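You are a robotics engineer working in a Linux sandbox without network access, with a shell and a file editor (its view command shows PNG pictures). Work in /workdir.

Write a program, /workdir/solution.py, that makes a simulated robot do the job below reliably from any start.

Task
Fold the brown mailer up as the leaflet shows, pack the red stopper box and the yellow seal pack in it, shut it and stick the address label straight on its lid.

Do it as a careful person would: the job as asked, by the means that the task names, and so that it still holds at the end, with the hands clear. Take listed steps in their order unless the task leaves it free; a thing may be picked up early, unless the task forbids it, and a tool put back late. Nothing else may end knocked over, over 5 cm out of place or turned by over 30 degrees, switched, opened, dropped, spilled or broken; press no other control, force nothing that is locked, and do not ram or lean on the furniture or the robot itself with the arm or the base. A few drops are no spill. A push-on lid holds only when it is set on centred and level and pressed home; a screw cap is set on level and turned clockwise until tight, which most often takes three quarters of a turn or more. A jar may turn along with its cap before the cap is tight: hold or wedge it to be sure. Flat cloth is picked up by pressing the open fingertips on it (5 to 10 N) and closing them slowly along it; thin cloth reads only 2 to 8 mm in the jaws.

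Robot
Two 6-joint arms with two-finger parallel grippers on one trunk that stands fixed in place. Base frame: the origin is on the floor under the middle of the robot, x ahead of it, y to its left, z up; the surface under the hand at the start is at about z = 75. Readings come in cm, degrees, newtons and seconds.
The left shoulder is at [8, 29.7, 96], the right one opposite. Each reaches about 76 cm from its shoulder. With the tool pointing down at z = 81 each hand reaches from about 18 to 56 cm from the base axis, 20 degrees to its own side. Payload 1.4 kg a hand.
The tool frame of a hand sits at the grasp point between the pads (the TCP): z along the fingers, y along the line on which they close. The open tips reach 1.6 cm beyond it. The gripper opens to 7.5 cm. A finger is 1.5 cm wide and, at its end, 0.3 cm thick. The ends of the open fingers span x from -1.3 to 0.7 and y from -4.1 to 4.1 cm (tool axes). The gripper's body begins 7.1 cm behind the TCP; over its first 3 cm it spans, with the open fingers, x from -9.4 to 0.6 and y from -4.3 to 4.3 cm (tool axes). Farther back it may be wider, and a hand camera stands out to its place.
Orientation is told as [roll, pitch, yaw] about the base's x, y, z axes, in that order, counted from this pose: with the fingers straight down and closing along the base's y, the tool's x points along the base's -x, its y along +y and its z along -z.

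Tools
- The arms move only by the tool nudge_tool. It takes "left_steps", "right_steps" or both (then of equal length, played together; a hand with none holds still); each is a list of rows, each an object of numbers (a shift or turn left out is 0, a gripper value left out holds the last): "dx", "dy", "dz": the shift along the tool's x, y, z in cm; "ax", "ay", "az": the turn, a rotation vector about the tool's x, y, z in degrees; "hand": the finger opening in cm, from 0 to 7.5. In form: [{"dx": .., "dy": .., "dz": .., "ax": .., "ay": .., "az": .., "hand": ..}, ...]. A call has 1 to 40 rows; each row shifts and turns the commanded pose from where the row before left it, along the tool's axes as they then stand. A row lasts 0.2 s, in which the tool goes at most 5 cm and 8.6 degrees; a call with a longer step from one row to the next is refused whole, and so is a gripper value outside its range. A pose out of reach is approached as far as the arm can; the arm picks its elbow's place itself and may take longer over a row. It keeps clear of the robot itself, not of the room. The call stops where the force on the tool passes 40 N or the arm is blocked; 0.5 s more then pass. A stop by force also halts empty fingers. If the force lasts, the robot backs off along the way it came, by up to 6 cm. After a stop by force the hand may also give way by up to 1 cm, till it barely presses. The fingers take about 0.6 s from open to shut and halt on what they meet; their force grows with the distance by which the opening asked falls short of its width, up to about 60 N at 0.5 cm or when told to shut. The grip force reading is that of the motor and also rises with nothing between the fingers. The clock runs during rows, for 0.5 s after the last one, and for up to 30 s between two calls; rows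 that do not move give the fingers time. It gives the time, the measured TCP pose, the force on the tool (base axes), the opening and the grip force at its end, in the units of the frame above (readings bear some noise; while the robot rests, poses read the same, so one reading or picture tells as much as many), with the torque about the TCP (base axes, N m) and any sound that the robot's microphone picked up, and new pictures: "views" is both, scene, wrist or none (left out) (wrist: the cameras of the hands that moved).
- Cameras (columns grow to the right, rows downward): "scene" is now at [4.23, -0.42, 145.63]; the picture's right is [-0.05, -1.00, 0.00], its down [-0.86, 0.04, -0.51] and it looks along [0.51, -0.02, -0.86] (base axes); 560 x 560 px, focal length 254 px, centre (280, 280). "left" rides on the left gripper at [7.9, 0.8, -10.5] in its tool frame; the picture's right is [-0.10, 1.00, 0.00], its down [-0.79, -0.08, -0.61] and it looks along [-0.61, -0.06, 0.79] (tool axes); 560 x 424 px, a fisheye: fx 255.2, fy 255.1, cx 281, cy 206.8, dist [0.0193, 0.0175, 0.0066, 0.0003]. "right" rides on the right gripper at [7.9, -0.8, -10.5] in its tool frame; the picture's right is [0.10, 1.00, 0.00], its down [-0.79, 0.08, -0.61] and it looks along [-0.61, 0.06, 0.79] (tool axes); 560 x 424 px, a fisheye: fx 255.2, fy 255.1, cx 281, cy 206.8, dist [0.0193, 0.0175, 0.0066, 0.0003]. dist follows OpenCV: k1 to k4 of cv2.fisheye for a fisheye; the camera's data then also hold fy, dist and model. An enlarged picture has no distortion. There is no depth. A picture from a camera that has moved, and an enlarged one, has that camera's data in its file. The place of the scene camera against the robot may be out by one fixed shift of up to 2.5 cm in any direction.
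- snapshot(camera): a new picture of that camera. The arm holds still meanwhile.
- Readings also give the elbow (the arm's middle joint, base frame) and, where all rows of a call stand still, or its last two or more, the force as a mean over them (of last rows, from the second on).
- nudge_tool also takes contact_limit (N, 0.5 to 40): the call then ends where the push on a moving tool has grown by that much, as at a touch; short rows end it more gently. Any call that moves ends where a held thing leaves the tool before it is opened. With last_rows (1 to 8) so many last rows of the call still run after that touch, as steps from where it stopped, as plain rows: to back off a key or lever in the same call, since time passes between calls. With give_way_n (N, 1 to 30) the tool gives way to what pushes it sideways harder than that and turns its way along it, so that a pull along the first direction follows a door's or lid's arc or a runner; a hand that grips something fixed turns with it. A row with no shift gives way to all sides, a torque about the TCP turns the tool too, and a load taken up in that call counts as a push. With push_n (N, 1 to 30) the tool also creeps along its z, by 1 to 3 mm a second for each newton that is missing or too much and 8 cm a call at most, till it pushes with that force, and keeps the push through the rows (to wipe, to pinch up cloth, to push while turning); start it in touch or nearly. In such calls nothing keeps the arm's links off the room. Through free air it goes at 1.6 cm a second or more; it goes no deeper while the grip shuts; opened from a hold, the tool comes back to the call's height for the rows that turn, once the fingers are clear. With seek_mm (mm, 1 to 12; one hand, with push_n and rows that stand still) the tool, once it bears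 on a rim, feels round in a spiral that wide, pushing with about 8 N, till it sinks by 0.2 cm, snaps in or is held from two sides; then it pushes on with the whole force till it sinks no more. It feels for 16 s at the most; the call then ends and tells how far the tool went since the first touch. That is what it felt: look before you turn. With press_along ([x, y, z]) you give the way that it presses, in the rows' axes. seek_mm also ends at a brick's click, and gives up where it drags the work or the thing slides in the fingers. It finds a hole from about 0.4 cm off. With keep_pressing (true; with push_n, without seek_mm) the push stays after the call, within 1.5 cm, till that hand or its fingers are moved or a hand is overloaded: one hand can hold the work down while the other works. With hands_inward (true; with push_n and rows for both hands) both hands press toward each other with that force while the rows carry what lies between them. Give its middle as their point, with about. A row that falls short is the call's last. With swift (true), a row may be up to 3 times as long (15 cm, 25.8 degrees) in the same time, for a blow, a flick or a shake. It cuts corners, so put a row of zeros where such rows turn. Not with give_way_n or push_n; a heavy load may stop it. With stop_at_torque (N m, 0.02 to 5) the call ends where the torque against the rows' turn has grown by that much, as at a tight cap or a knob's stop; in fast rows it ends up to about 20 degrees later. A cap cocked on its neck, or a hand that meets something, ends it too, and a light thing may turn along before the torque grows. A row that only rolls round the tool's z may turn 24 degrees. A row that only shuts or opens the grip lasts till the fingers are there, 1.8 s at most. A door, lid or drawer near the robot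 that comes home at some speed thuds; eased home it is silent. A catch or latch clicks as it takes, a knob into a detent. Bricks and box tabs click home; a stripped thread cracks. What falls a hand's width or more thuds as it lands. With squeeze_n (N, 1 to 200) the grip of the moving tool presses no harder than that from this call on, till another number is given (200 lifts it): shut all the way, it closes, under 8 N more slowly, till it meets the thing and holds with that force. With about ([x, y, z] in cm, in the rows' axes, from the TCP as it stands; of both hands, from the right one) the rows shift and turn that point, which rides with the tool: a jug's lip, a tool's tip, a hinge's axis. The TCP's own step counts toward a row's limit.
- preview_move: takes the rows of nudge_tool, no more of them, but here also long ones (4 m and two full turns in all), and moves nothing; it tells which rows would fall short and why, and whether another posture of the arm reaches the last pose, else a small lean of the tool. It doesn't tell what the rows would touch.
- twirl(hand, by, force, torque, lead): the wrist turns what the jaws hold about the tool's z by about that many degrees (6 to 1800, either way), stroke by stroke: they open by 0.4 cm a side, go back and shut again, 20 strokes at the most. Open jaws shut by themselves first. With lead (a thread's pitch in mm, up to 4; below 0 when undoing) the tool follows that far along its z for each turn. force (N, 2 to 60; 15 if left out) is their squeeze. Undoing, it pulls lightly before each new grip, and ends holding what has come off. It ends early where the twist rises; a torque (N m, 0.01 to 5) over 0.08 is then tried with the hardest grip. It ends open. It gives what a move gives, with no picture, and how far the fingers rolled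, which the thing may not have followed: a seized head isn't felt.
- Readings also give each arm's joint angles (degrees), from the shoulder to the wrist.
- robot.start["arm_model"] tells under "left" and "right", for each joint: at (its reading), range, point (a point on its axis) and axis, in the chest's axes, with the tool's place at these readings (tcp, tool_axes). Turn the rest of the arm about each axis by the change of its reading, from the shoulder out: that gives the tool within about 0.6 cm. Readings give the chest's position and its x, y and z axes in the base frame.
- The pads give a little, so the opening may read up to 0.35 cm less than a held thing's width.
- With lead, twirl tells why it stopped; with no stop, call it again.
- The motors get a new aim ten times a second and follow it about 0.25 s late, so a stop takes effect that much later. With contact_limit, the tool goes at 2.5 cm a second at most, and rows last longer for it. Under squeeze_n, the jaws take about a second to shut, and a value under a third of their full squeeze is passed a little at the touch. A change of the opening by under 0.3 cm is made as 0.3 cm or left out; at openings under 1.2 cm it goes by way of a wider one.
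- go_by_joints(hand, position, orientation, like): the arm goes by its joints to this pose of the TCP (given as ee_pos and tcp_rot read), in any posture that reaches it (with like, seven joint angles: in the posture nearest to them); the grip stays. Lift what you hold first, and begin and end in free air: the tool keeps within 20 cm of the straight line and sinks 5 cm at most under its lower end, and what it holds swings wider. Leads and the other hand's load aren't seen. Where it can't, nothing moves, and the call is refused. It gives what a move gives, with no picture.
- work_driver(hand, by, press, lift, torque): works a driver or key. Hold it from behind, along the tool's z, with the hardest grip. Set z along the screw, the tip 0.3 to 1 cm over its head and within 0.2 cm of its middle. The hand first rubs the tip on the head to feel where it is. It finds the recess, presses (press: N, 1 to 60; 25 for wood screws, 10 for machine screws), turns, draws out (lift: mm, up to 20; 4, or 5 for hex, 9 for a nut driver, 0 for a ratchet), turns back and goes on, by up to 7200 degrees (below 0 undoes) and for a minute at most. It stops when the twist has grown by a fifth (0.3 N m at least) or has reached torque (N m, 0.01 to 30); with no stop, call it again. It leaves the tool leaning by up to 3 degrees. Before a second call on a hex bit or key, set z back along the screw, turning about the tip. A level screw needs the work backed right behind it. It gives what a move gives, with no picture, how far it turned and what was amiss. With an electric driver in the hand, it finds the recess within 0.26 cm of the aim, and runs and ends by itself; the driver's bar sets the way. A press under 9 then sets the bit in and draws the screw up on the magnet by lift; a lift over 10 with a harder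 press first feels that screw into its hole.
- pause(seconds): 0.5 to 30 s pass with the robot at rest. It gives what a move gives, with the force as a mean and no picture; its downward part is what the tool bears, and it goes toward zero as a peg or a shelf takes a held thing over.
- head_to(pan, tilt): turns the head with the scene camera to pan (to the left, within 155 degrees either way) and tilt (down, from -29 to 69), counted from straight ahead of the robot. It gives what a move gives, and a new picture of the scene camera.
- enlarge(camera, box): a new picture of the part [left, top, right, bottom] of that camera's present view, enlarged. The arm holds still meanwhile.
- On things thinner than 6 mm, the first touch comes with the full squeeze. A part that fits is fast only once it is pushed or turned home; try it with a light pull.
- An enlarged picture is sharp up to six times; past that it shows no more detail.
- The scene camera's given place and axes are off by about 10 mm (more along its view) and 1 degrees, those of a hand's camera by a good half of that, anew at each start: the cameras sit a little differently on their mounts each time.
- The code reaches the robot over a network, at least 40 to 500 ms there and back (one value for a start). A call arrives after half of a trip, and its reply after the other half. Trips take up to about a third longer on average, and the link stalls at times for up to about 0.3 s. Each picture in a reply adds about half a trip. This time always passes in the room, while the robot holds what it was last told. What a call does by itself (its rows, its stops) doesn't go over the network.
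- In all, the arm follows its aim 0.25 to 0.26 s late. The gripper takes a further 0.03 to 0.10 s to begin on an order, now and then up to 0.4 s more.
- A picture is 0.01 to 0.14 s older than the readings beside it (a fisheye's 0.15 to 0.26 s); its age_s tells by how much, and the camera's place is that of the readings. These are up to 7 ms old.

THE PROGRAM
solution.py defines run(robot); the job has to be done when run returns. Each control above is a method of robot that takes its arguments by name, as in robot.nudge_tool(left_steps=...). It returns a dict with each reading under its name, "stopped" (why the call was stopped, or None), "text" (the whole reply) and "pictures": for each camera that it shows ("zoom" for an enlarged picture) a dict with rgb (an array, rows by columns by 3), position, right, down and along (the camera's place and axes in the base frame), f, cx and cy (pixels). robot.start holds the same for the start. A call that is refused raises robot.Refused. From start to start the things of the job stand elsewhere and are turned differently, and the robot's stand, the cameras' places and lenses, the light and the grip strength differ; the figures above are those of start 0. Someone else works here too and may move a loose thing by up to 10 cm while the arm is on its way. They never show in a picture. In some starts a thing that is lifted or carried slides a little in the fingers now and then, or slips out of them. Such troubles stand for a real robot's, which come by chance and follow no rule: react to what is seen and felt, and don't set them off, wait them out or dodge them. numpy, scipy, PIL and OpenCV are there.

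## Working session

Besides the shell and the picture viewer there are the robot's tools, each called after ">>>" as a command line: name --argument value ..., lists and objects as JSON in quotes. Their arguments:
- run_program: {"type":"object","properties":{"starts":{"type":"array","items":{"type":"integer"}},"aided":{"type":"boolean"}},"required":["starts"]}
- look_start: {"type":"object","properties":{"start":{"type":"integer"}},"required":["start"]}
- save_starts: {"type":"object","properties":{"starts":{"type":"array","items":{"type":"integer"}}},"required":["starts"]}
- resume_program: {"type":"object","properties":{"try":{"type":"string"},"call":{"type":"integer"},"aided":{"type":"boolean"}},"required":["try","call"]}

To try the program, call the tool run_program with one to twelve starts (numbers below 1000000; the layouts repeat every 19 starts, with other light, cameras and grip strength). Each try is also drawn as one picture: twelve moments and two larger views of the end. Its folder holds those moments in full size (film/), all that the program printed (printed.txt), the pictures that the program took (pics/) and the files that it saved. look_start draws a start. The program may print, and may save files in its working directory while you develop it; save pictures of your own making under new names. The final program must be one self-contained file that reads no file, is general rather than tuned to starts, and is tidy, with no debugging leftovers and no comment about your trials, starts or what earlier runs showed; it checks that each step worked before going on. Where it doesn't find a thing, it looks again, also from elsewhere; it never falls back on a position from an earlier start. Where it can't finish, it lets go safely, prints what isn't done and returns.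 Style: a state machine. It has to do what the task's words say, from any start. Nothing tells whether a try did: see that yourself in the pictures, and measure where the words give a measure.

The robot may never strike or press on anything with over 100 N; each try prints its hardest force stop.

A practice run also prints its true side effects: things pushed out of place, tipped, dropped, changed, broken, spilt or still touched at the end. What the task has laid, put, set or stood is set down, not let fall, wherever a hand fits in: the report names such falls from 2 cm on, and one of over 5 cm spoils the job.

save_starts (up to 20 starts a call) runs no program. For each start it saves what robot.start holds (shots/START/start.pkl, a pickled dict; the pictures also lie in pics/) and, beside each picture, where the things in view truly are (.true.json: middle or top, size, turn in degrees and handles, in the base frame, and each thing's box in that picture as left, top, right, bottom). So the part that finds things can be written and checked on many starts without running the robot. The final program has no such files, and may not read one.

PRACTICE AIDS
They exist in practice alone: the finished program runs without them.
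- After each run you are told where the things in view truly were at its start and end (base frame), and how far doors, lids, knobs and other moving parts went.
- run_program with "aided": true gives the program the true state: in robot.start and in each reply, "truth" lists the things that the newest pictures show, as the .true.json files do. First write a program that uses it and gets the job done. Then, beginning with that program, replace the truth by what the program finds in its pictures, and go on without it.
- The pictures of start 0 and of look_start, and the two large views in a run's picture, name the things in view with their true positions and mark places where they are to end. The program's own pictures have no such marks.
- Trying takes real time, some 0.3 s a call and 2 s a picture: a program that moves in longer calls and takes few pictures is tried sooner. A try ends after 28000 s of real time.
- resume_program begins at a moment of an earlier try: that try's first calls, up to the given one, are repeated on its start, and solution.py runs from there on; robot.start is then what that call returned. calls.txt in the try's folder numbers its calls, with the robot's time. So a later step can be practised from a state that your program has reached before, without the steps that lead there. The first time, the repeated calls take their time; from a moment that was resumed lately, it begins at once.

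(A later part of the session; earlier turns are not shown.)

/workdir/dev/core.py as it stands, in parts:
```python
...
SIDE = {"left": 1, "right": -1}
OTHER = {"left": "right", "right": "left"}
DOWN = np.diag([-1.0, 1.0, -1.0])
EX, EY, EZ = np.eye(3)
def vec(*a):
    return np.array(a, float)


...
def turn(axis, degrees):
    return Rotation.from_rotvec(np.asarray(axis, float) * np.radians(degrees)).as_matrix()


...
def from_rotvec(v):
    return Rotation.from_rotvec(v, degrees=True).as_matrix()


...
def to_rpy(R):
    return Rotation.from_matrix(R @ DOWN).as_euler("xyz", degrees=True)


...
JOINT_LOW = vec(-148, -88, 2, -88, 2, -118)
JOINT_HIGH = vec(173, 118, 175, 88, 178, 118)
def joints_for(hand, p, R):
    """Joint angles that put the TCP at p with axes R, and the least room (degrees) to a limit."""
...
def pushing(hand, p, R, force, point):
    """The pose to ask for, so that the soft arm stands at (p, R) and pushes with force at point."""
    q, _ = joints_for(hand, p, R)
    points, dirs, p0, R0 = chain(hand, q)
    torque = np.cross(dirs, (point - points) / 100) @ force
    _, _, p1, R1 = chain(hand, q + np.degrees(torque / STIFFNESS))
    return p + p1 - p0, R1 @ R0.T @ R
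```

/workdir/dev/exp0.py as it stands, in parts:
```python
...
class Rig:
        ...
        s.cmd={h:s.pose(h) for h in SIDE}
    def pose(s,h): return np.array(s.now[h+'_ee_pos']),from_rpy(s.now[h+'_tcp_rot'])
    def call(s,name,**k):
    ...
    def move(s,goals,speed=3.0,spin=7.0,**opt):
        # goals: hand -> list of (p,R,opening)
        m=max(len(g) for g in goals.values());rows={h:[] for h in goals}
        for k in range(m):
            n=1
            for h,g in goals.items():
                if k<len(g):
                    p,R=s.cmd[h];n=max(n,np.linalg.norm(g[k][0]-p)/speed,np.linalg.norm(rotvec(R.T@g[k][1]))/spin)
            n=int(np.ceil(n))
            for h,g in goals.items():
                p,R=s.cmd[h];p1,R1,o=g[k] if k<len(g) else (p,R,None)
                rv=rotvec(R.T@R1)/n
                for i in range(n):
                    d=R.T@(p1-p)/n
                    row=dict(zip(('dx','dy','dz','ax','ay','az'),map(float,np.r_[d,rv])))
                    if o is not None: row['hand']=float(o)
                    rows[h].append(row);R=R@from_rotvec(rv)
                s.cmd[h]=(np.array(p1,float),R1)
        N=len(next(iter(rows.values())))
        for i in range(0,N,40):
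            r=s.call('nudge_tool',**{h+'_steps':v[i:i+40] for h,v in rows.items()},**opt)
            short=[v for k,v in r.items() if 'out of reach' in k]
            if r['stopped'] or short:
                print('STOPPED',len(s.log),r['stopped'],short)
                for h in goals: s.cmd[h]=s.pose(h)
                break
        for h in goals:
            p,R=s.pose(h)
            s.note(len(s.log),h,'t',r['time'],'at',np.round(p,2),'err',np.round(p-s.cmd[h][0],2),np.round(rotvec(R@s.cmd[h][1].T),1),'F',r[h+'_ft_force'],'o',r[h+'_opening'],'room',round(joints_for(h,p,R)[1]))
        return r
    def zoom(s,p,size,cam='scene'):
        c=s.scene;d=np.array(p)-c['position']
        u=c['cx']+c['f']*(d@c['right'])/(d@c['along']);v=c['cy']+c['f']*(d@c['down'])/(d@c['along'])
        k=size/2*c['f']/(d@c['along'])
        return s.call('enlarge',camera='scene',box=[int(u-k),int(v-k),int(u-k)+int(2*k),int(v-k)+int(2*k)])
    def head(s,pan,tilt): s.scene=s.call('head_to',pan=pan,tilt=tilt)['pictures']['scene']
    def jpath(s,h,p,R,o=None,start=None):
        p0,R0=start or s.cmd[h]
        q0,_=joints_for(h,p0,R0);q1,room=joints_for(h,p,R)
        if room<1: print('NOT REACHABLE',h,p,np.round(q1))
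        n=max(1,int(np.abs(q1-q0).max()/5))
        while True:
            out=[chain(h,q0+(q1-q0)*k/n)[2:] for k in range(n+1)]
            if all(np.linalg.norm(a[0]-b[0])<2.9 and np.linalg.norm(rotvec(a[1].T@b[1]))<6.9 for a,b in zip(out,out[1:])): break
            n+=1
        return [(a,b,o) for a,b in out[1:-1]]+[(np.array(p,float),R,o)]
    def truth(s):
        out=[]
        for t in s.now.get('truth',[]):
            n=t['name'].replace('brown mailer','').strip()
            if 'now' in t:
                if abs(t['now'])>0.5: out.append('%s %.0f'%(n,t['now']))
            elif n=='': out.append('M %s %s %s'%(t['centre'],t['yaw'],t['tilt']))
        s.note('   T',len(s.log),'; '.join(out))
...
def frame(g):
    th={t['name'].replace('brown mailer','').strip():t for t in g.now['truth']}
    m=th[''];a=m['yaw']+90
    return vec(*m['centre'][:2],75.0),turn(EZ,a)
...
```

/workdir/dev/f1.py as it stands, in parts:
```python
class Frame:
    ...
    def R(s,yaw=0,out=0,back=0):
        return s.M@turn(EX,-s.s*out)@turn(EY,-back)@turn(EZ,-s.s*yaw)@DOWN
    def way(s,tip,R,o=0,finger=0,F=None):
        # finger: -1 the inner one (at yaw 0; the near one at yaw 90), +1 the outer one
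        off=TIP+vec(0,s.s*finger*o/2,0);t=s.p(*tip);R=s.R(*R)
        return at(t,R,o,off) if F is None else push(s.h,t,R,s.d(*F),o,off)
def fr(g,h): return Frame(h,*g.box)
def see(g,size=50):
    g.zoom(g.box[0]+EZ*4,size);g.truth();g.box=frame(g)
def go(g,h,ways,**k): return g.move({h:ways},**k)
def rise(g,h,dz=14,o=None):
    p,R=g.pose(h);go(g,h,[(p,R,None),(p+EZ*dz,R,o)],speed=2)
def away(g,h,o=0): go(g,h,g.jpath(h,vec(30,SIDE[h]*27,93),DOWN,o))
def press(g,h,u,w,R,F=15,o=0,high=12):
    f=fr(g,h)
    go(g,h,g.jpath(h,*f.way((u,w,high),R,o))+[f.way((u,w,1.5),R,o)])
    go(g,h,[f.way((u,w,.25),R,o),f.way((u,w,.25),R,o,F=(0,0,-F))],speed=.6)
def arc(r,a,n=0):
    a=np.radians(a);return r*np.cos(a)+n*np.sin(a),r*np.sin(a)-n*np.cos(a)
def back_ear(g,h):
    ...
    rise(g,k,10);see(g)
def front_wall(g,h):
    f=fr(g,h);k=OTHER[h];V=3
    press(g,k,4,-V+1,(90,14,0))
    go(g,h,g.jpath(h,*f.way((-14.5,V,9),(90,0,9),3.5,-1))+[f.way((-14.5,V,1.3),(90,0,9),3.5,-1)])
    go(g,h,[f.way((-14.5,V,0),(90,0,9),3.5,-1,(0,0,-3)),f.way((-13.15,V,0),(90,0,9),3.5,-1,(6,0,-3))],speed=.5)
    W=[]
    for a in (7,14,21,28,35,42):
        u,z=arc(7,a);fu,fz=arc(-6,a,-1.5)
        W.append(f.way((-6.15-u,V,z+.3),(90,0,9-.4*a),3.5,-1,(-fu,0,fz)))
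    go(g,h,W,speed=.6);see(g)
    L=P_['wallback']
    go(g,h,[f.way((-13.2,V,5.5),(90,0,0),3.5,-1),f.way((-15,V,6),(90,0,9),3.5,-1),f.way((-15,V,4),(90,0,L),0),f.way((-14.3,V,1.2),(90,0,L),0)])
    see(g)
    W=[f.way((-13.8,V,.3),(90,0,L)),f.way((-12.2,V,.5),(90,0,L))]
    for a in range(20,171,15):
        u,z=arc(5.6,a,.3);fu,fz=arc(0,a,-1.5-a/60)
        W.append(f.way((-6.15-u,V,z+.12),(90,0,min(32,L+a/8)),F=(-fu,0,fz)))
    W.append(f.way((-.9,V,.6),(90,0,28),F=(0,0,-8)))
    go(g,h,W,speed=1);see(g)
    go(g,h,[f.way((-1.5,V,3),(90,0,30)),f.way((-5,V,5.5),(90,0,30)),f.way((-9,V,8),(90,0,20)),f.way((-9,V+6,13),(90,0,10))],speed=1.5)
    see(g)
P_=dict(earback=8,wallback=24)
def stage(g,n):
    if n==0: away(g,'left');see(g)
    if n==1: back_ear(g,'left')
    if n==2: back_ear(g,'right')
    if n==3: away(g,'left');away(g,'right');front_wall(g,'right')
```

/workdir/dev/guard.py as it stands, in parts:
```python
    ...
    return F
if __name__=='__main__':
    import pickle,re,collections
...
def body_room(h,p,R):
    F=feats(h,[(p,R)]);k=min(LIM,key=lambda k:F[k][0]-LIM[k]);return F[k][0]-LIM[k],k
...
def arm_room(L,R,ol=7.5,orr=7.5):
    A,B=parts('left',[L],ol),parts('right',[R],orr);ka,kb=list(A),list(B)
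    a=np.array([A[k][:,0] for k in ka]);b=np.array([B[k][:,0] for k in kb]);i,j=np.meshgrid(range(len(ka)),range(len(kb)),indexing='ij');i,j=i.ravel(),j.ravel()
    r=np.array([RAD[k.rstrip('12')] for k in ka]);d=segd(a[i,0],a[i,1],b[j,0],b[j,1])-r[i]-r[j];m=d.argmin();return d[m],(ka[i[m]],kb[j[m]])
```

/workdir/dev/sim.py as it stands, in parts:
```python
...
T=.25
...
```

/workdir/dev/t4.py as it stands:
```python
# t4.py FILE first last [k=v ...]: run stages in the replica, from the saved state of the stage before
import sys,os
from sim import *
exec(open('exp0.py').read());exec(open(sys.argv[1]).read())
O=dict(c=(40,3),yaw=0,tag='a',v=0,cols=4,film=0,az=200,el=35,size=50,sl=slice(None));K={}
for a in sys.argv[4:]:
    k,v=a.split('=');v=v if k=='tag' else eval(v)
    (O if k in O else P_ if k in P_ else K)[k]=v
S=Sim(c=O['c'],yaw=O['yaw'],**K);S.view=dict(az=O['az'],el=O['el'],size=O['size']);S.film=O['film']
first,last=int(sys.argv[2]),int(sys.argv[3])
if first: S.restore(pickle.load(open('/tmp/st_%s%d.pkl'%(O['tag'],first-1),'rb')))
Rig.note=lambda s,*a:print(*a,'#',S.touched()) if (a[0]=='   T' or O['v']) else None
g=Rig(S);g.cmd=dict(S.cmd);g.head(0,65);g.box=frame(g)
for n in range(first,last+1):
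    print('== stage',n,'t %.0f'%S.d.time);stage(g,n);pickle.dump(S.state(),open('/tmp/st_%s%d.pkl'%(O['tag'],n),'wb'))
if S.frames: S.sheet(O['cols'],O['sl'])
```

View /tmp/a.png

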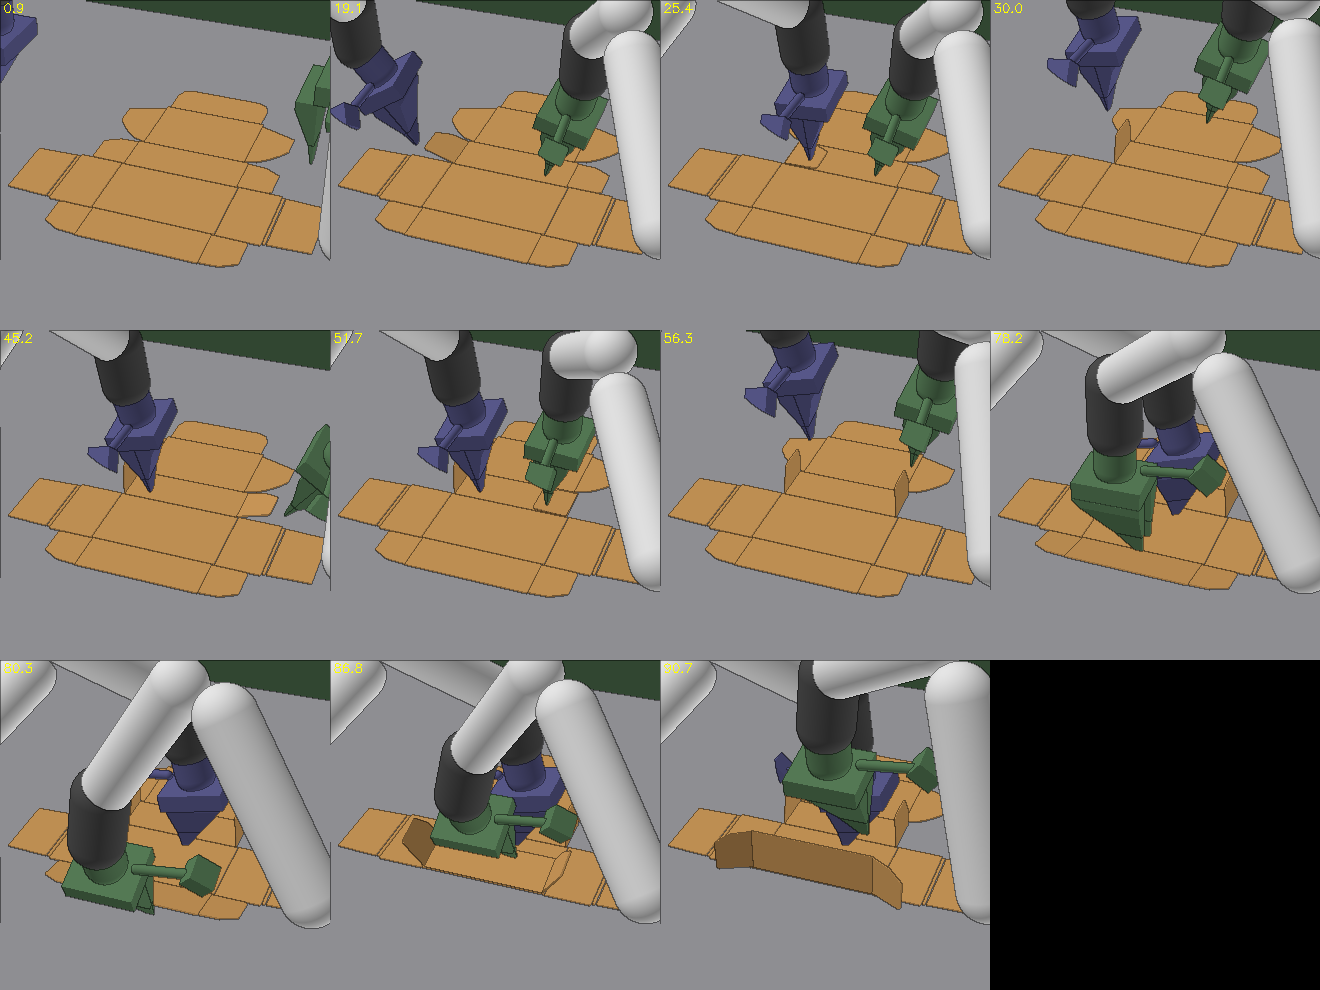

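```bash
cd /workdir/dev; cat > dry.py <<'E'
import sys
from core import *
from guard import body_room,arm_room
class Dry:
    class Refused(Exception): pass
    def __init__(s,c,yaw,cmd=None):
        s.c,s.yaw=c,yaw;s.cmd=cmd or {h:(vec(30,27*k,93),DOWN) for h,k in SIDE.items()};s.open={h:0 for h in SIDE};s.n=0;s.reset();s.start=s.reply()
    def reset(s): s.worst={'reach':(99,''),'body':(99,''),'arms':(99,'')}
    def low(s,k,d,w):
        if d<s.worst[k][0]: s.worst[k]=(d,'%s@%d'%(w,s.n))
    def reply(s):
        r={'time':0,'stopped':None,'pictures':{'scene':dict(position=vec(4,0,146),right=-EY,down=vec(-.86,0,-.51),along=vec(.51,0,-.86),f=250,cx=280,cy=280)}}
        for h in SIDE: r.update({h+'_ee_pos':s.cmd[h][0],h+'_tcp_rot':to_rpy(s.cmd[h][1]),h+'_ft_force':[0,0,0],h+'_opening':s.open[h]})
        r['truth']=[dict(name='brown mailer',centre=[*s.c,75.1],yaw=s.yaw-90,tilt=0)];return r
    def nudge_tool(s,left_steps=None,right_steps=None,**k):
        rows={h:r for h,r in (('left',left_steps),('right',right_steps)) if r};s.n+=1;N=len(next(iter(rows.values())))
        for i in range(N):
            for h,rr in rows.items():
                w=rr[i];p,R=s.cmd[h];s.cmd[h]=(p+R@vec(*[w.get(k,0) for k in ('dx','dy','dz')]),R@from_rotvec(vec(*[w.get(k,0) for k in ('ax','ay','az')])));s.open[h]=w.get('hand',s.open[h])
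            if i%3==0 or i==N-1:
                for h in rows:
                    q,room=joints_for(h,*s.cmd[h]);m=np.minimum(q-JOINT_LOW,JOINT_HIGH-q);s.low('reach',room,h[0]+(' q%d'%m.argmin() if m.min()==room else ' len'))
                    d,k=body_room(h,*s.cmd[h]);s.low('body',d,h[0]+' '+'-'.join(k))
                d,k=arm_room(s.cmd['left'],s.cmd['right'],s.open['left'],s.open['right']);s.low('arms',d-2,'-'.join(k))
        return s.reply()
    def pause(s,**k): return s.reply()
    head_to=enlarge=pause
    def report(s):
        t='  '.join('%s %5.1f %-16s'%(k,*v) for k,v in s.worst.items());s.reset();s.n=0;return t
if __name__=='__main__':
    import itertools
    exec(open('exp0.py').read());exec(open(sys.argv[1]).read());Rig.note=lambda s,*a:None
    K={a.split('=')[0]:eval(a.split('=')[1]) for a in sys.argv[4:]};K={k:v if type(v)==list else [v] for k,v in K.items()}
    for combo in itertools.product(*K.values()):
        O=dict(c=(40,3),yaw=0);O.update(zip(K,combo));P_.update(O);S=Dry(O['c'],O['yaw']);g=Rig(S);g.head(0,65);g.box=frame(g)
        for n in range(int(sys.argv[2]),int(sys.argv[3])+1):
            stage(g,n);print(*combo,'| st',n,S.report())
E
python - <<'E'
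s=open('/workdir/dev/f1.py').read()
a=s.index('def front_wall');b=s.index('P_=dict')
s=s[:a]+'''def front_wall(g,h):
    f=fr(g,h);k=OTHER[h];V=P_['V'];Y=P_['Y'];t=P_['out']
    press(g,k,4.5,P_['HV'],(P_['HY'],P_['HO'],0))
    go(g,h,g.jpath(h,*f.way((-14.5,V,9),(90,t,9),3.5,-1))+[f.way((-14.5,V,1.3),(90,t,9),3.5,-1)])
    go(g,h,[f.way((-14.5,V,0),(90,t,9),3.5,-1,(0,0,-3)),f.way((-13.15,V,0),(90,t,9),3.5,-1,(6,0,-3))],speed=.5)
    W=[]
    for a in (7,14,21,28,35,42):
        u,z=arc(7,a);fu,fz=arc(-6,a,-1.5)
        W.append(f.way((-6.15-u,V,z+.3),(90,t,9-.4*a),3.5,-1,(-fu,0,fz)))
    go(g,h,W,speed=.6);see(g)
    L=P_['wallback']
    go(g,h,[f.way((-13.2,V,5.5),(90,t,0),3.5,-1),f.way((-15,V,6),(90,t,9),3.5,-1),f.way((-15,V,4),(90,t,L),0),f.way((-14.3,V,1.2),(90,t,L),0)])
    see(g)
    W=[f.way((-13.8,V,.3),(90,t,L)),f.way((-12.2,V,.5),(90,t,L))]
    E=P_['E']
    for a in range(20,171,15):
        u,z=arc(P_['r'],a,.3);fu,fz=arc(0,a,-1.5-a/60);x=np.clip((a-60)/70,0,1)
        W.append(f.way((-6.15-u,V+x*P_['dV'],z+.12),(90+x*(Y-90),t+x*(P_['O2']-t),L+(E-L)*min(1,a/90)),F=(-fu,0,fz)))
    V+=P_['dV'];t=P_['O2']
    W.append(f.way((-6.15+P_['r']-.2,V,.6),(Y,t,E),F=(0,0,-7)))
    go(g,h,W,speed=1);see(g)
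    go(g,h,[f.way((-2,V,3),(Y,t,E)),f.way((-5,V,5.5),(Y,t,E)),f.way((-9,V,8),(Y,t,20)),f.way((-9,V+6,13),(Y,t,10))],speed=1.5)
    see(g)
'''+s[b:].replace('wallback=24','wallback=22,V=3,Y=90,out=14,HV=1,HY=90,HO=20,E=35,r=5.3,dV=2,O2=14')
open('/workdir/dev/f1.py','w').write(s)
E
python dry.py f1.py 3 3 'c=[(40,3),(42,3),(42,-3)]' 'Y=[90,30]' 'HY=[90,0]' 'dV=[2,5]'
```

```text
(40, 3) 90 90 2 | st 3 reach  23.9 l q3@1            body  -1.1 r b-deck@8        arms  -1.6 b2-w2@7         
(40, 3) 90 90 5 | st 3 reach  23.9 l q3@1            body  -1.1 r b-deck@8        arms  -1.6 b2-w2@7         
(40, 3) 90 0 2 | st 3 reach  23.9 l q3@1            body  -1.1 r b-deck@8        arms   1.0 cam-w2@7        
(40, 3) 90 0 5 | st 3 reach  23.9 l q3@1            body  -1.1 r b-deck@8        arms   1.0 cam-w2@7        
(40, 3) 30 90 2 | st 3 reach  23.9 l q3@1            body  -1.1 r b-deck@8        arms  -1.8 b2-w1@10        
(40, 3) 30 90 5 | st 3 reach  23.9 l q3@1            body  -1.1 r b-deck@8        arms  -1.6 b2-w2@7         
(40, 3) 30 0 2 | st 3 reach  23.9 l q3@1            body  -1.1 r b-deck@8        arms   1.0 cam-w2@7        
(40, 3) 30 0 5 | st 3 reach  23.9 l q3@1            body  -1.1 r b-deck@8        arms   1.0 cam-w2@7        
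(42, 3) 90 90 2 | st 3 reach  23.9 l q3@1            body   0.9 r b-deck@8        arms  -1.7 b2-w2@7         
(42, 3) 90 90 5 | st 3 reach  23.9 l q3@1            body   0.9 r b-deck@8        arms  -1.7 b2-w2@7         
(42, 3) 90 0 2 | st 3 reach  22.2 l q3@3            body   0.9 r b-deck@8        arms   1.1 cam-w2@6        
(42, 3) 90 0 5 | st 3 reach  22.2 l q3@3            body   0.9 r b-deck@8        arms   1.1 cam-w2@6        
(42, 3) 30 90 2 | st 3 reach  23.9 l q3@1            body   0.9 r b-deck@8        arms  -1.8 b2-w1@10        
(42, 3) 30 90 5 | st 3 reach  23.9 l q3@1            body   0.9 r b-deck@8        arms  -1.7 b2-w2@7         
(42, 3) 30 0 2 | st 3 reach  22.2 l q3@3            body   0.9 r b-deck@8        arms   1.1 cam-w2@6        
(42, 3) 30 0 5 | st 3 reach  22.2 l q3@3            body   0.9 r b-deck@8        arms   1.1 cam-w2@6        
(42, -3) 90 90 2 | st 3 reach  20.4 l q3@3            body   0.9 r b-deck@8        arms  -1.7 b2-w2@7         
(42, -3) 90 90 5 | st 3 reach  20.4 l q3@3            body   0.9 r b-deck@8        arms  -1.7 b2-w2@7         
(42, -3) 90 0 2 | st 3 reach  15.2 l len@3           body   0.9 r b-deck@8        arms   1.3 cam-w2@6        
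(42, -3) 90 0 5 | st 3 reach  15.2 l len@3           body   0.9 r b-deck@8        arms   1.3 cam-w2@6        
(42, -3) 30 90 2 | st 3 reach  20.4 l q3@3            body   0.9 r b-deck@8        arms  -1.7 b2-w2@7         
(42, -3) 30 90 5 | st 3 reach  20.4 l q3@3            body   0.9 r b-deck@8        arms  -1.7 b2-w2@7         
(42, -3) 30 0 2 | st 3 reach  15.2 l len@3           body   0.9 r b-deck@8        arms   1.3 cam-w2@6        
(42, -3) 30 0 5 | st 3 reach  15.2 l len@3           body   0.9 r b-deck@8        arms   1.3 cam-w2@6        
```

```bash
cd /workdir/dev; sed -i "s/go(g,h,\[f.way((-2,V,3),(Y,t,E)),f.way((-5,V,5.5),(Y,t,E)),f.way((-9,V,8),(Y,t,20)),f.way((-9,V+6,13),(Y,t,10))\],speed=1.5)/go(g,h,[f.way((-2,V,3),(Y,t,E)),f.way((-5,V,5.5),(Y,t,30)),f.way((-8,V,8),(Y,t,20)),f.way((-8,V+8,13),(Y,t,10))],speed=1.5)/" f1.py;  python dry.py f1.py 3 3 'Y=[90,50]' 'HY=[20,45,65]' 'dV=[0,3]' 'E=[35,42]' 'HV=[1,3]' | sort -k17 -n -r | awk '{$1=$1};1' | head -24
```

```text
90 65 3 42 3 | st 3 reach 23.9 l q3@1 body -1.1 r b-deck@8 arms 1.1 link-b2@7
90 65 3 42 1 | st 3 reach 23.9 l q3@1 body -1.1 r b-deck@8 arms 0.6 link-b2@7
90 65 3 35 3 | st 3 reach 23.9 l q3@1 body -1.1 r b-deck@8 arms 1.1 link-b2@7
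90 65 3 35 1 | st 3 reach 23.9 l q3@1 body -1.1 r b-deck@8 arms 0.6 link-b2@7
90 65 0 42 3 | st 3 reach 23.9 l q3@1 body -1.1 r b-deck@8 arms 1.1 link-b2@7
90 65 0 42 1 | st 3 reach 23.9 l q3@1 body -1.1 r b-deck@8 arms 0.6 link-b2@7
90 65 0 35 3 | st 3 reach 23.9 l q3@1 body -1.1 r b-deck@8 arms 1.1 link-b2@7
90 65 0 35 1 | st 3 reach 23.9 l q3@1 body -1.1 r b-deck@8 arms 0.6 link-b2@7
90 45 3 42 3 | st 3 reach 23.9 l q3@1 body -1.1 r b-deck@8 arms 2.6 link-b2@7
90 45 3 42 1 | st 3 reach 23.9 l q3@1 body -1.1 r b-deck@8 arms 2.0 link-b2@7
90 45 3 35 3 | st 3 reach 23.9 l q3@1 body -1.1 r b-deck@8 arms 2.6 link-b2@7
90 45 3 35 1 | st 3 reach 23.9 l q3@1 body -1.1 r b-deck@8 arms 2.0 link-b2@7
90 45 0 42 3 | st 3 reach 23.9 l q3@1 body -1.1 r b-deck@8 arms 2.6 link-b2@7
90 45 0 42 1 | st 3 reach 23.9 l q3@1 body -1.1 r b-deck@8 arms 2.0 link-b2@7
90 45 0 35 3 | st 3 reach 23.9 l q3@1 body -1.1 r b-deck@8 arms 2.6 link-b2@7
90 45 0 35 1 | st 3 reach 23.9 l q3@1 body -1.1 r b-deck@8 arms 1.8 b2-w2@10
90 20 3 42 3 | st 3 reach 23.9 l q3@1 body -1.1 r b-deck@8 arms 3.8 b2-w2@7
90 20 3 42 1 | st 3 reach 23.9 l q3@1 body -1.1 r b-deck@8 arms 2.8 b2-w2@7
90 20 3 35 3 | st 3 reach 23.9 l q3@1 body -1.1 r b-deck@8 arms 3.8 b2-w2@7
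90 20 3 35 1 | st 3 reach 23.9 l q3@1 body -1.1 r b-deck@8 arms 2.8 b2-w2@7
90 20 0 42 3 | st 3 reach 23.9 l q3@1 body -1.1 r b-deck@8 arms 3.8 b2-w2@10
90 20 0 42 1 | st 3 reach 23.9 l q3@1 body -1.1 r b-deck@8 arms 2.6 b2-w2@10
90 20 0 35 3 | st 3 reach 23.9 l q3@1 body -1.1 r b-deck@8 arms 3.6 b2-w2@10
90 20 0 35 1 | st 3 reach 23.9 l q3@1 body -1.1 r b-deck@8 arms 2.4 b2-w2@10
```

```bash
cd /workdir/dev; sed -i "s/HY=90/HY=25/; s/dV=2/dV=0/" f1.py; python dry.py f1.py 1 2 'c=[(42,3),(42,9),(44,3),(44,9)]' 'earback=[0,8,15]' 'yaw=[0,15]'| awk '{$1=$1};1'
```

```text
NOT REACHABLE right [50.5 -2.91411047 88.54548132] [25. 73. 14. 87. 76. 26.]
(42, 3) 0 0 | st 1 reach -19.2 r len@1 body 7.4 r cam-upper@1 arms 4.1 f2-b1@5
NOT REACHABLE left [50.5 8.91411047 88.54548132] [19. 70. 18. 87. 76. 20.]
NOT REACHABLE right [50.5 -9.87294288 86.04508388] [20. 74. 14. 89. 83. 20.]
(42, 3) 0 0 | st 2 reach -46.2 r len@5 body 8.0 l cam-upper@1 arms 3.8 b2-w1@5
NOT REACHABLE right [51.74105395 -0.51263016 88.54548132] [27. 74. 14. 89. 75. 13.]
(42, 3) 0 15 | st 1 reach -51.0 r len@1 body 7.4 r cam-upper@1 arms 3.7 f2-b1@5
NOT REACHABLE right [53.54213231 -7.23434611 86.04508388] [23. 76. 14. 90. 83. 8.]
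(42, 3) 0 15 | st 2 reach -65.6 r len@5 body 7.8 r cam-upper@3 arms 4.1 b2-w1@5
(42, 3) 8 0 | st 1 reach 14.4 l len@5 body 7.7 r cam-upper@1 arms 4.4 f2-b1@5
(42, 3) 8 0 | st 2 reach -17.0 r len@5 body 11.5 r cam-upper@6 arms 3.9 b2-f1@5
NOT REACHABLE right [51.52492146 -0.56637043 88.5304408 ] [28. 72. 14. 82. 77. 15.]
(42, 3) 8 15 | st 1 reach -11.9 r len@1 body 7.5 r cam-upper@1 arms 3.7 f2-b1@5
NOT REACHABLE right [53.32655173 -7.29014617 86.02962885] [23. 74. 14. 83. 84. 9.]
(42, 3) 8 15 | st 2 reach -32.4 r len@5 body 8.7 r cam-upper@3 arms 4.4 b2-w1@5
(42, 3) 15 0 | st 1 reach 24.8 r q3@1 body 7.8 r cam-upper@1 arms 4.8 f2-b1@5
(42, 3) 15 0 | st 2 reach 9.4 r len@5 body 16.0 l link-upper@2 arms 4.1 b2-f1@5
(42, 3) 15 15 | st 1 reach 5.6 r len@1 body 7.7 r cam-upper@1 arms 4.0 f2-b1@5
(42, 3) 15 15 | st 2 reach -2.4 r len@5 body 12.6 r cam-upper@5 arms 4.7 b2-w1@5
NOT REACHABLE right [50.5 3.08588953 88.54548132] [30. 73. 14. 85. 77. 31.]
(42, 9) 0 0 | st 1 reach -31.7 r len@1 body 7.5 r cam-upper@1 arms 4.7 f2-b1@5
NOT REACHABLE right [50.5 -3.87294288 86.04508388] [26. 75. 14. 88. 84. 26.]
(42, 9) 0 0 | st 2 reach -80.1 r len@5 body 9.7 r cam-upper@3 arms 3.5 b2-w1@5
NOT REACHABLE right [51.74105395 5.48736984 88.54548132] [32. 75. 14. 87. 76. 18.]
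(42, 9) 0 15 | st 1 reach -78.5 r len@1 body 7.4 r cam-upper@1 arms 4.4 f2-b1@5
NOT REACHABLE right [53.54213231 -1.23434611 86.04508388] [28. 76. 14. 88. 83. 13.]
(42, 9) 0 15 | st 2 reach -101.8 r len@5 body 8.9 r cam-upper@3 arms 3.7 b2-w1@5
NOT REACHABLE right [50.27732304 3.08991962 88.5304408 ] [32. 72. 14. 79. 82. 34.]
(42, 9) 8 0 | st 1 reach -14.8 r len@1 body 7.6 r cam-upper@1 arms 4.9 link-link@5
(42, 9) 8 0 | st 2 reach -52.9 r len@5 body 11.7 r cam-upper@6 arms 3.6 b2-w1@5
NOT REACHABLE right [51.52492146 5.43362957 88.5304408 ] [33. 73. 14. 80. 78. 20.]
(42, 9) 8 15 | st 1 reach -39.3 r len@1 body 7.5 r cam-upper@1 arms 4.5 f2-b1@5
NOT REACHABLE right [53.32655173 -1.29014617 86.02962885] [29. 75. 14. 82. 85. 15.]
(42, 9) 8 15 | st 2 reach -69.8 r len@5 body 10.2 r cam-upper@3 arms 3.9 b2-w1@5
(42, 9) 15 0 | st 1 reach 16.5 r len@1 body 7.9 r cam-upper@1 arms 5.5 w2-b1@5
(42, 9) 15 0 | st 2 reach -28.1 r len@5 body 14.3 r cam-upper@6 arms 3.7 b2-f1@5
NOT REACHABLE right [51.33740189 5.39381983 88.49282032] [34. 73. 14. 74. 81. 22.]
(42, 9) 15 15 | st 1 reach -11.0 r len@1 body 7.6 r cam-upper@1 arms 4.6 f2-b1@5
NOT REACHABLE right [53.14041267 -1.33510802 85.99097158] [29. 74. 14. 76. 87. 16.]
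(42, 9) 15 15 | st 2 reach -40.7 r len@5 body 10.9 r cam-upper@3 arms 4.1 b2-w1@5
NOT REACHABLE right [52.5 -2.91411047 88.54548132] [24. 73. 14. 87. 76. 25.]
NOT REACHABLE left [52.5 15.87294288 86.04508388] [13. 74. 14. 90. 83. 13.]
(44, 3) 0 0 | st 1 reach -34.4 l len@5 body 7.0 l cam-upper@3 arms 4.2 f2-b1@5
NOT REACHABLE left [52.5 8.91411047 88.54548132] [18. 73. 14. 89. 76. 19.]
NOT REACHABLE right [52.5 -9.87294288 86.04508388] [20. 75. 14. 89. 83. 20.]
(44, 3) 0 0 | st 2 reach -63.0 r len@5 body 7.3 l cam-upper@1 arms 3.9 b2-w1@5
NOT REACHABLE right [53.74105395 -0.51263016 88.54548132] [26. 74. 14. 89. 75. 12.]
(44, 3) 0 15 | st 1 reach -68.7 r len@1 body 7.4 r cam-upper@1 arms 3.8 f2-b1@5
NOT REACHABLE right [55.54213231 -7.23434611 86.04508388] [22. 76. 14. 89. 83. 7.]
(44, 3) 0 15 | st 2 reach -82.0 r len@5 body 8.2 r cam-upper@3 arms 4.2 b2-w1@5
NOT REACHABLE right [52.27732304 -2.91008038 88.5304408 ] [25. 72. 14. 81. 80. 27.]
(44, 3) 8 0 | st 1 reach -5.7 r len@1 body 7.5 r cam-upper@1 arms 4.3 f2-b1@5
(44, 3) 8 0 | st 2 reach -33.5 r len@5 body 12.2 r cam-upper@6 arms 4.0 b2-f1@5
NOT REACHABLE right [53.52492146 -0.56637043 88.5304408 ] [27. 73. 14. 82. 77. 14.]
(44, 3) 8 15 | st 1 reach -28.6 r len@1 body 7.5 r cam-upper@1 arms 3.8 f2-b1@5
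NOT REACHABLE right [55.32655173 -7.29014617 86.02962885] [22. 75. 14. 83. 84. 8.]
(44, 3) 8 15 | st 2 reach -48.5 r len@5 body 8.4 r cam-upper@3 arms 4.4 b2-w1@5
(44, 3) 15 0 | st 1 reach 21.9 r len@1 body 7.8 r cam-upper@1 arms 4.8 f2-b1@5
(44, 3) 15 0 | st 2 reach -6.6 r len@5 body 13.3 r cam-upper@6 arms 4.2 b2-f1@5
NOT REACHABLE right [53.33740189 -0.60618017 88.49282032] [27. 72. 14. 76. 79. 16.]
(44, 3) 15 15 | st 1 reach -11.4 r len@1 body 7.6 r cam-upper@1 arms 4.0 f2-b1@5
NOT REACHABLE right [55.14041267 -7.33510802 85.99097158] [23. 74. 14. 76. 85. 9.]
(44, 3) 15 15 | st 2 reach -18.2 r len@5 body 10.7 r cam-upper@3 arms 4.7 b2-w1@5
NOT REACHABLE right [52.5 3.08588953 88.54548132] [29. 74. 14. 85. 77. 30.]
(44, 9) 0 0 | st 1 reach -54.6 r len@1 body 7.4 l cam-upper@3 arms 4.9 f2-b1@5
NOT REACHABLE left [52.5 14.91411047 88.54548132] [12. 72. 14. 91. 75. 12.]
NOT REACHABLE right [52.5 -3.87294288 86.04508388] [25. 76. 14. 88. 84. 26.]
(44, 9) 0 0 | st 2 reach -96.1 r len@5 body 8.2 l cam-upper@1 arms 3.6 b2-w1@5
NOT REACHABLE right [53.74105395 5.48736984 88.54548132] [31. 75. 14. 87. 76. 17.]
(44, 9) 0 15 | st 1 reach -101.7 r len@1 body 7.4 r cam-upper@1 arms 4.4 f2-b1@5
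NOT REACHABLE right [55.54213231 -1.23434611 86.04508388] [27. 77. 14. 88. 83. 12.]
(44, 9) 0 15 | st 2 reach -117.2 r len@5 body 6.9 r cam-upper@3 arms 3.7 b2-w1@5
NOT REACHABLE right [52.27732304 3.08991962 88.5304408 ] [31. 73. 14. 79. 81. 33.]
(44, 9) 8 0 | st 1 reach -18.2 r len@1 body 7.6 r cam-upper@1 arms 4.9 f2-b1@5
NOT REACHABLE right [52.27732304 -3.87104524 86.02962885] [26. 74. 14. 82. 87. 27.]
(44, 9) 8 0 | st 2 reach -68.4 r len@5 body 11.0 r cam-upper@3 arms 3.7 b2-w1@5
NOT REACHABLE right [53.52492146 5.43362957 88.5304408 ] [32. 74. 14. 80. 78. 19.]
(44, 9) 8 15 | st 1 reach -61.7 r len@1 body 7.5 r cam-upper@1 arms 4.6 f2-b1@5
NOT REACHABLE right [55.32655173 -1.29014617 86.02962885] [28. 76. 14. 81. 85. 14.]
(44, 9) 8 15 | st 2 reach -84.9 r len@5 body 10.4 r cam-upper@3 arms 3.9 b2-w1@5
NOT REACHABLE right [52.08588953 3.1 88.49282032] [32. 72. 14. 73. 86. 35.]
(44, 9) 15 0 | st 1 reach -5.1 r len@1 body 7.6 r cam-upper@1 arms 5.4 w2-b1@5
(44, 9) 15 0 | st 2 reach -43.1 r len@5 body 14.4 r cam-upper@6 arms 3.8 b2-f1@5
NOT REACHABLE right [53.33740189 5.39381983 88.49282032] [33. 73. 14. 74. 81. 21.]
(44, 9) 15 15 | st 1 reach -26.1 r len@1 body 7.6 r cam-upper@1 arms 4.7 f2-b1@5
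NOT REACHABLE right [55.14041267 -1.33510802 85.99097158] [28. 75. 14. 75. 87. 15.]
(44, 9) 15 15 | st 2 reach -55.5 r len@5 body 10.5 r cam-upper@3 arms 4.1 b2-w1@5
```

```bash
cd /workdir/dev; sed -i "s/if room<1: print('NOT REACHABLE',h,p,np.round(q1))/if room<1: s.note('NOT REACHABLE',h,p,np.round(q1))/" exp0.py
python - <<'E'
s=open('/workdir/dev/f1.py').read()
a=s.index('P_=dict');b=s.index('def stage')
new='''def pinch_front(g,h):
    f=fr(g,h);R=(90,20,0)
    go(g,h,g.jpath(h,*f.way((-6.3,6,11),R,4.5))+[f.way((-6.3,6,3.5),R,4.5)])
    go(g,h,[f.way((-6.3,6,3.5),R,0)],squeeze_n=30)
    go(g,h,[f.way((-6.3,6,3.5),R,0,F=(0,0,-4))],speed=.5)
def unpinch(g,h,o=5,dz=7):
    p,R=g.pose(h);go(g,h,[(p,R,None),(p,R,o),(p+EZ*dz,R,o)],speed=2)
def front_ear(g,h):
    f=fr(g,h);R=(90,20,0);Z=3.8
    go(g,h,g.jpath(h,*f.way((-9,14.5,10),R,0))+[f.way((-9,13.8,Z),R,0)])
    W=[]
    for a in (0,20,40,60,80):
        w,u=arc(3.9,a,.8+a/80)
        W.append(f.way((-6.15+u,9.48+w,Z),R,0))
    W+=[f.way((-2.6,11,Z),R,o,1) for o in (2,4,6)]
    W+=[f.way((-2.6,9,Z),R,6,1),f.way((-3,7.8,Z),R,5.5,1),f.way((-3.8,6.8,Z),R,4,1)]
    go(g,h,W,speed=1);see(g)
    go(g,h,[f.way((-6.15+.2+o/8,6.5,Z),R,o) for o in (3,2,1)]+[f.way((-6.1,6.5,Z),R,0)],speed=1,squeeze_n=20)
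    go(g,h,[f.way((-6.1,6.5,Z),R,0,F=(0,0,-4))],speed=.5);see(g)
def unear(g,h):
    f=fr(g,h);R=(90,20,0);Z=3.8
    go(g,h,[f.way((-6.1,6.5,Z),R,0),f.way((-5,7,Z),R,3),f.way((-4.5,8.5,Z+1),R,5.5),f.way((-4.5,11,Z+2),R,5.5),f.way((-4.5,12,10),R,5.5)],speed=1.5)
def carry(g,h,c,yaw=0,speed=1.5):
    o,M=g.box;T=turn(EZ,yaw)@M.T;p,R=g.cmd[h];o1=vec(*c,75)
    go(g,h,[(o1+T@(p-o),T@R,None)],speed=speed);g.box=(o1,turn(EZ,yaw))
def slide(g,h,c,yaw=0):
    press(g,h,1,0,(0,0,14),F=10,o=7.5);carry(g,h,c,yaw,1);rise(g,h,12)
def back_wall(g,h):
    f=fr(g,h);k=OTHER[h];r,n=4.6,4.2
    press(g,k,0,4.5,(70,22,0),high=11)
    def w(a,b,o,F=None,dz=0):
        u,z=arc(r,a,-n);R=f.R(0,0,b);p=f.p(6.15+u,9.48,z+.12+dz)
        return (p,R,o) if F is None else pushing(h,p,R,f.d(*F),p)+(o,)
    b0=P_['b0']
    go(g,h,g.jpath(h,*w(0,b0,4,dz=6))+[w(0,b0,4)])
    go(g,h,[w(0,b0,0)],squeeze_n=P_['pin']);see(g)
    W=[]
    for a in np.linspace(8,88,9):
        u,z=arc(r,a,-n);m=(.8+a/30)/np.hypot(r,n)
        W.append(w(a,b0+(35-b0)*a/88,0,(-z*m,0,u*m)))
    go(g,h,W,speed=.8);see(g)
    go(g,h,[w(88,35,0,(-2.5,0,-3))],squeeze_n=40)
    rise(g,k,10);see(g)
def tip_up(g,k,a):
    f=fr(g,k);T=turn(f.d(1,0,0),-a*f.s);c=f.p(0,9.8,0);p,R=g.cmd[k]
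    return (c+T@(p-c),T@R,None)
def side(g,h):
    f=fr(g,h);k=OTHER[h];U=-.5;b=P_['sb'];keep=g.cmd[k]+(None,)
    go(g,h,g.jpath(h,*f.way((U,27,8),(0,40,b),0)))
    go(g,k,[tip_up(g,k,9)],speed=.5,spin=3);g.zoom(f.o,60);g.truth()
    go(g,h,[f.way((U,26,1.2),(0,40,b),0),f.way((U,22,1.2),(0,40,b),0),f.way((U,21.5,3),(0,40,b),0)],speed=1.5)
    go(g,k,[keep],speed=.5,spin=3);g.zoom(f.o,60);g.truth()
    path=P_['path']
    for seg in (path[:3],path[3:5],path[5:7],path[7:]):
        go(g,h,[f.way((U,w,z),(0,t,b),o,-1) for w,z,t,o in seg],speed=1,squeeze_n=40);g.zoom(f.o,40);g.truth()
    go(g,h,[f.way((U,9.5,2.5),(0,0,b),0)]);go(g,h,[f.way((U,9.5,2.5),(0,0,b),0,F=(0,0,-4))]);see(g,40)
'''
s=s[:a]+new+s[a:b].replace('earback=8','earback=4,b0=5,pin=8,sb=22,path=[(19,6,40,0),(16,8,42,2),(12,9.5,45,5),(9,9.5,40,6.5),(6.5,9,28,6),(5,7,12,5.5),(5,4.5,4,5.3),(5.8,3,0,4.4),(7.3,2.5,0,2.8),(8.4,2.5,0,1.6)]')+'''def stage(g,n):
    if n==0: away(g,'left');slide(g,'right',(42,3));away(g,'right');see(g)
    if n==1: front_wall(g,'right');rise(g,'left',12);away(g,'left');see(g)
    if n==2:
        pinch_front(g,'right');front_ear(g,'left');unpinch(g,'right');front_ear(g,'right');unear(g,'left');away(g,'left')
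        carry(g,'right',(35.5,0));unear(g,'right');away(g,'right');see(g)
    if n==3: back_ear(g,'left');back_ear(g,'right');see(g)
    if n==4: back_wall(g,'right')
    if n==5: side(g,'left')
    if n==6: unpinch(g,'right',3,8);side(g,'right');unpinch(g,'right',3,8);unpinch(g,'left',3,8);see(g)
'''
open('/workdir/dev/f1.py','w').write(s)
E
sed -i "s/            stage(g,n);print/            stage(g,n);print/; s/def pause(s,\*\*k): return s.reply()/def pause(s,**k):\n        if hasattr(s,'g'): o,M=s.g.box;s.c=o[:2];s.yaw=np.degrees(np.arctan2(M[1,0],M[0,0]))\n        return s.reply()/; s/g.box=frame(g)$/g.box=frame(g);S.g=g/" dry.py; python dry.py f1.py 0 6 'c=(36,0)'; sed -i "s/O=dict(c=(40,3)/O=dict(c=(36,0)/" t4.py; time python t4.py f1.py 0 2 cols=5
```

```text
(36, 0) | st 0 reach  20.7 r q3@5            body   5.9 r cam-deck@3      arms  14.4 b2-link@5       
(36, 0) | st 1 reach  21.1 l q3@1            body   0.9 r b-deck@6        arms   2.2 b2-w2@8         
(36, 0) | st 2 reach  23.9 l q3@14           body   6.1 r b-deck@15       arms  -0.5 b2-b1@7         
(36, 0) | st 3 reach  24.3 r q3@15           body   7.6 r cam-upper@1     arms   3.9 b2-f1@14        
(36, 0) | st 4 reach  29.5 r q3@3            body   3.4 r cam-deck@5      arms   3.9 b2-b1@7         
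(36, 0) | st 5 reach  29.4 l q2@5            body   3.3 l cam-deck@10     arms   6.7 b2-b1@8         
(36, 0) | st 6 reach  29.4 r q2@6            body   3.2 l cam-deck@3      arms   6.6 b2-b1@9         
== stage 0 t 0
   T 8 M [36.0, 0.0, 75.1] -90 0 # blank|right fingera 13
== stage 1 t 14
   T 14 M [36.0, 0.0, 75.1] -90 0; front wall 42 # blank|left fingera 15, !GUARD right|b-deck 18, right fingera|table 10, front_wall|right fingera 6
   T 16 M [36.0, 0.0, 75.1] -90 0; front wall 16 # blank|left fingera 15, front_wall|right fingera 5, !GUARD right|w-deck 14, !GUARD right|b-deck 52
   T 18 M [36.1, 0.0, 75.1] -90 0; front wall 169; left front ear -64; right front ear -64 # !GUARD right|b-deck 49, blank|left fingera 16, front_wall|right fingera 13
   T 20 M [36.1, 0.0, 75.1] -90 0; front wall 90; left front ear -29; right front ear -29 # blank|left fingera 16, front_wall|right fingera 13
   T 23 M [36.1, 0.0, 75.1] -90 0; front wall 90; left front ear -29; right front ear -29 # blank|left fingera 15
== stage 2 t 48
   T 29 M [36.2, -0.8, 75.1] -91 0; front wall 90; left front ear 123; right front ear -29 # front_wall|right fingera 9, front_wall|right fingerb 29, left fingera|left_front_ear 22, !ARMS|b2-b1 2
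   T 32 M [36.0, -0.9, 75.1] -91 0; front wall 90; left front ear 178; right front ear -29 # !ARMS|b2-b1 6, front_wall|right fingera 8, front_wall|right fingerb 9, left fingera|left_front_ear 13, front_wall|left fingera 14, front_wall|left fingerb 8, left fingerb|left_front_ear 6
   T 36 M [36.7, -0.6, 75.1] -86 0; front wall 91; left front ear 180; right front ear 8 # !ARMS|b2-b1 3, front_wall|left fingera 13, front_wall|left fingerb 8, front_wall|right fingera 6, front_wall|right fingerb 5, left fingera|left_front_ear 11, left fingerb|left_front_ear 6, right fingera|right_front_ear 15, right fingerb|right_front_ear 2
   T 39 M [36.4, -0.8, 75.1] -88 0; front wall 90; left front ear 180; right front ear -7 # front_wall|left fingera 6, front_wall|left fingerb 6, front_wall|right fingerb 18, left fingera|left_front_ear 9, left fingerb|left_front_ear 6, right fingerb|right_front_ear 4
   T 45 M [40.5, -7.8, 75.1] -80 0; front wall 90; left front ear 72; right front ear -7 # front_wall|left fingera 4, front_wall|left fingerb 6, front_wall|right fingerb 1, left fingera|left_front_ear 8, left fingerb|left_front_ear 6, front_wall|right fingera 0
real	0m49.339s
user	0m41.615s
sys	0m0.142s
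```

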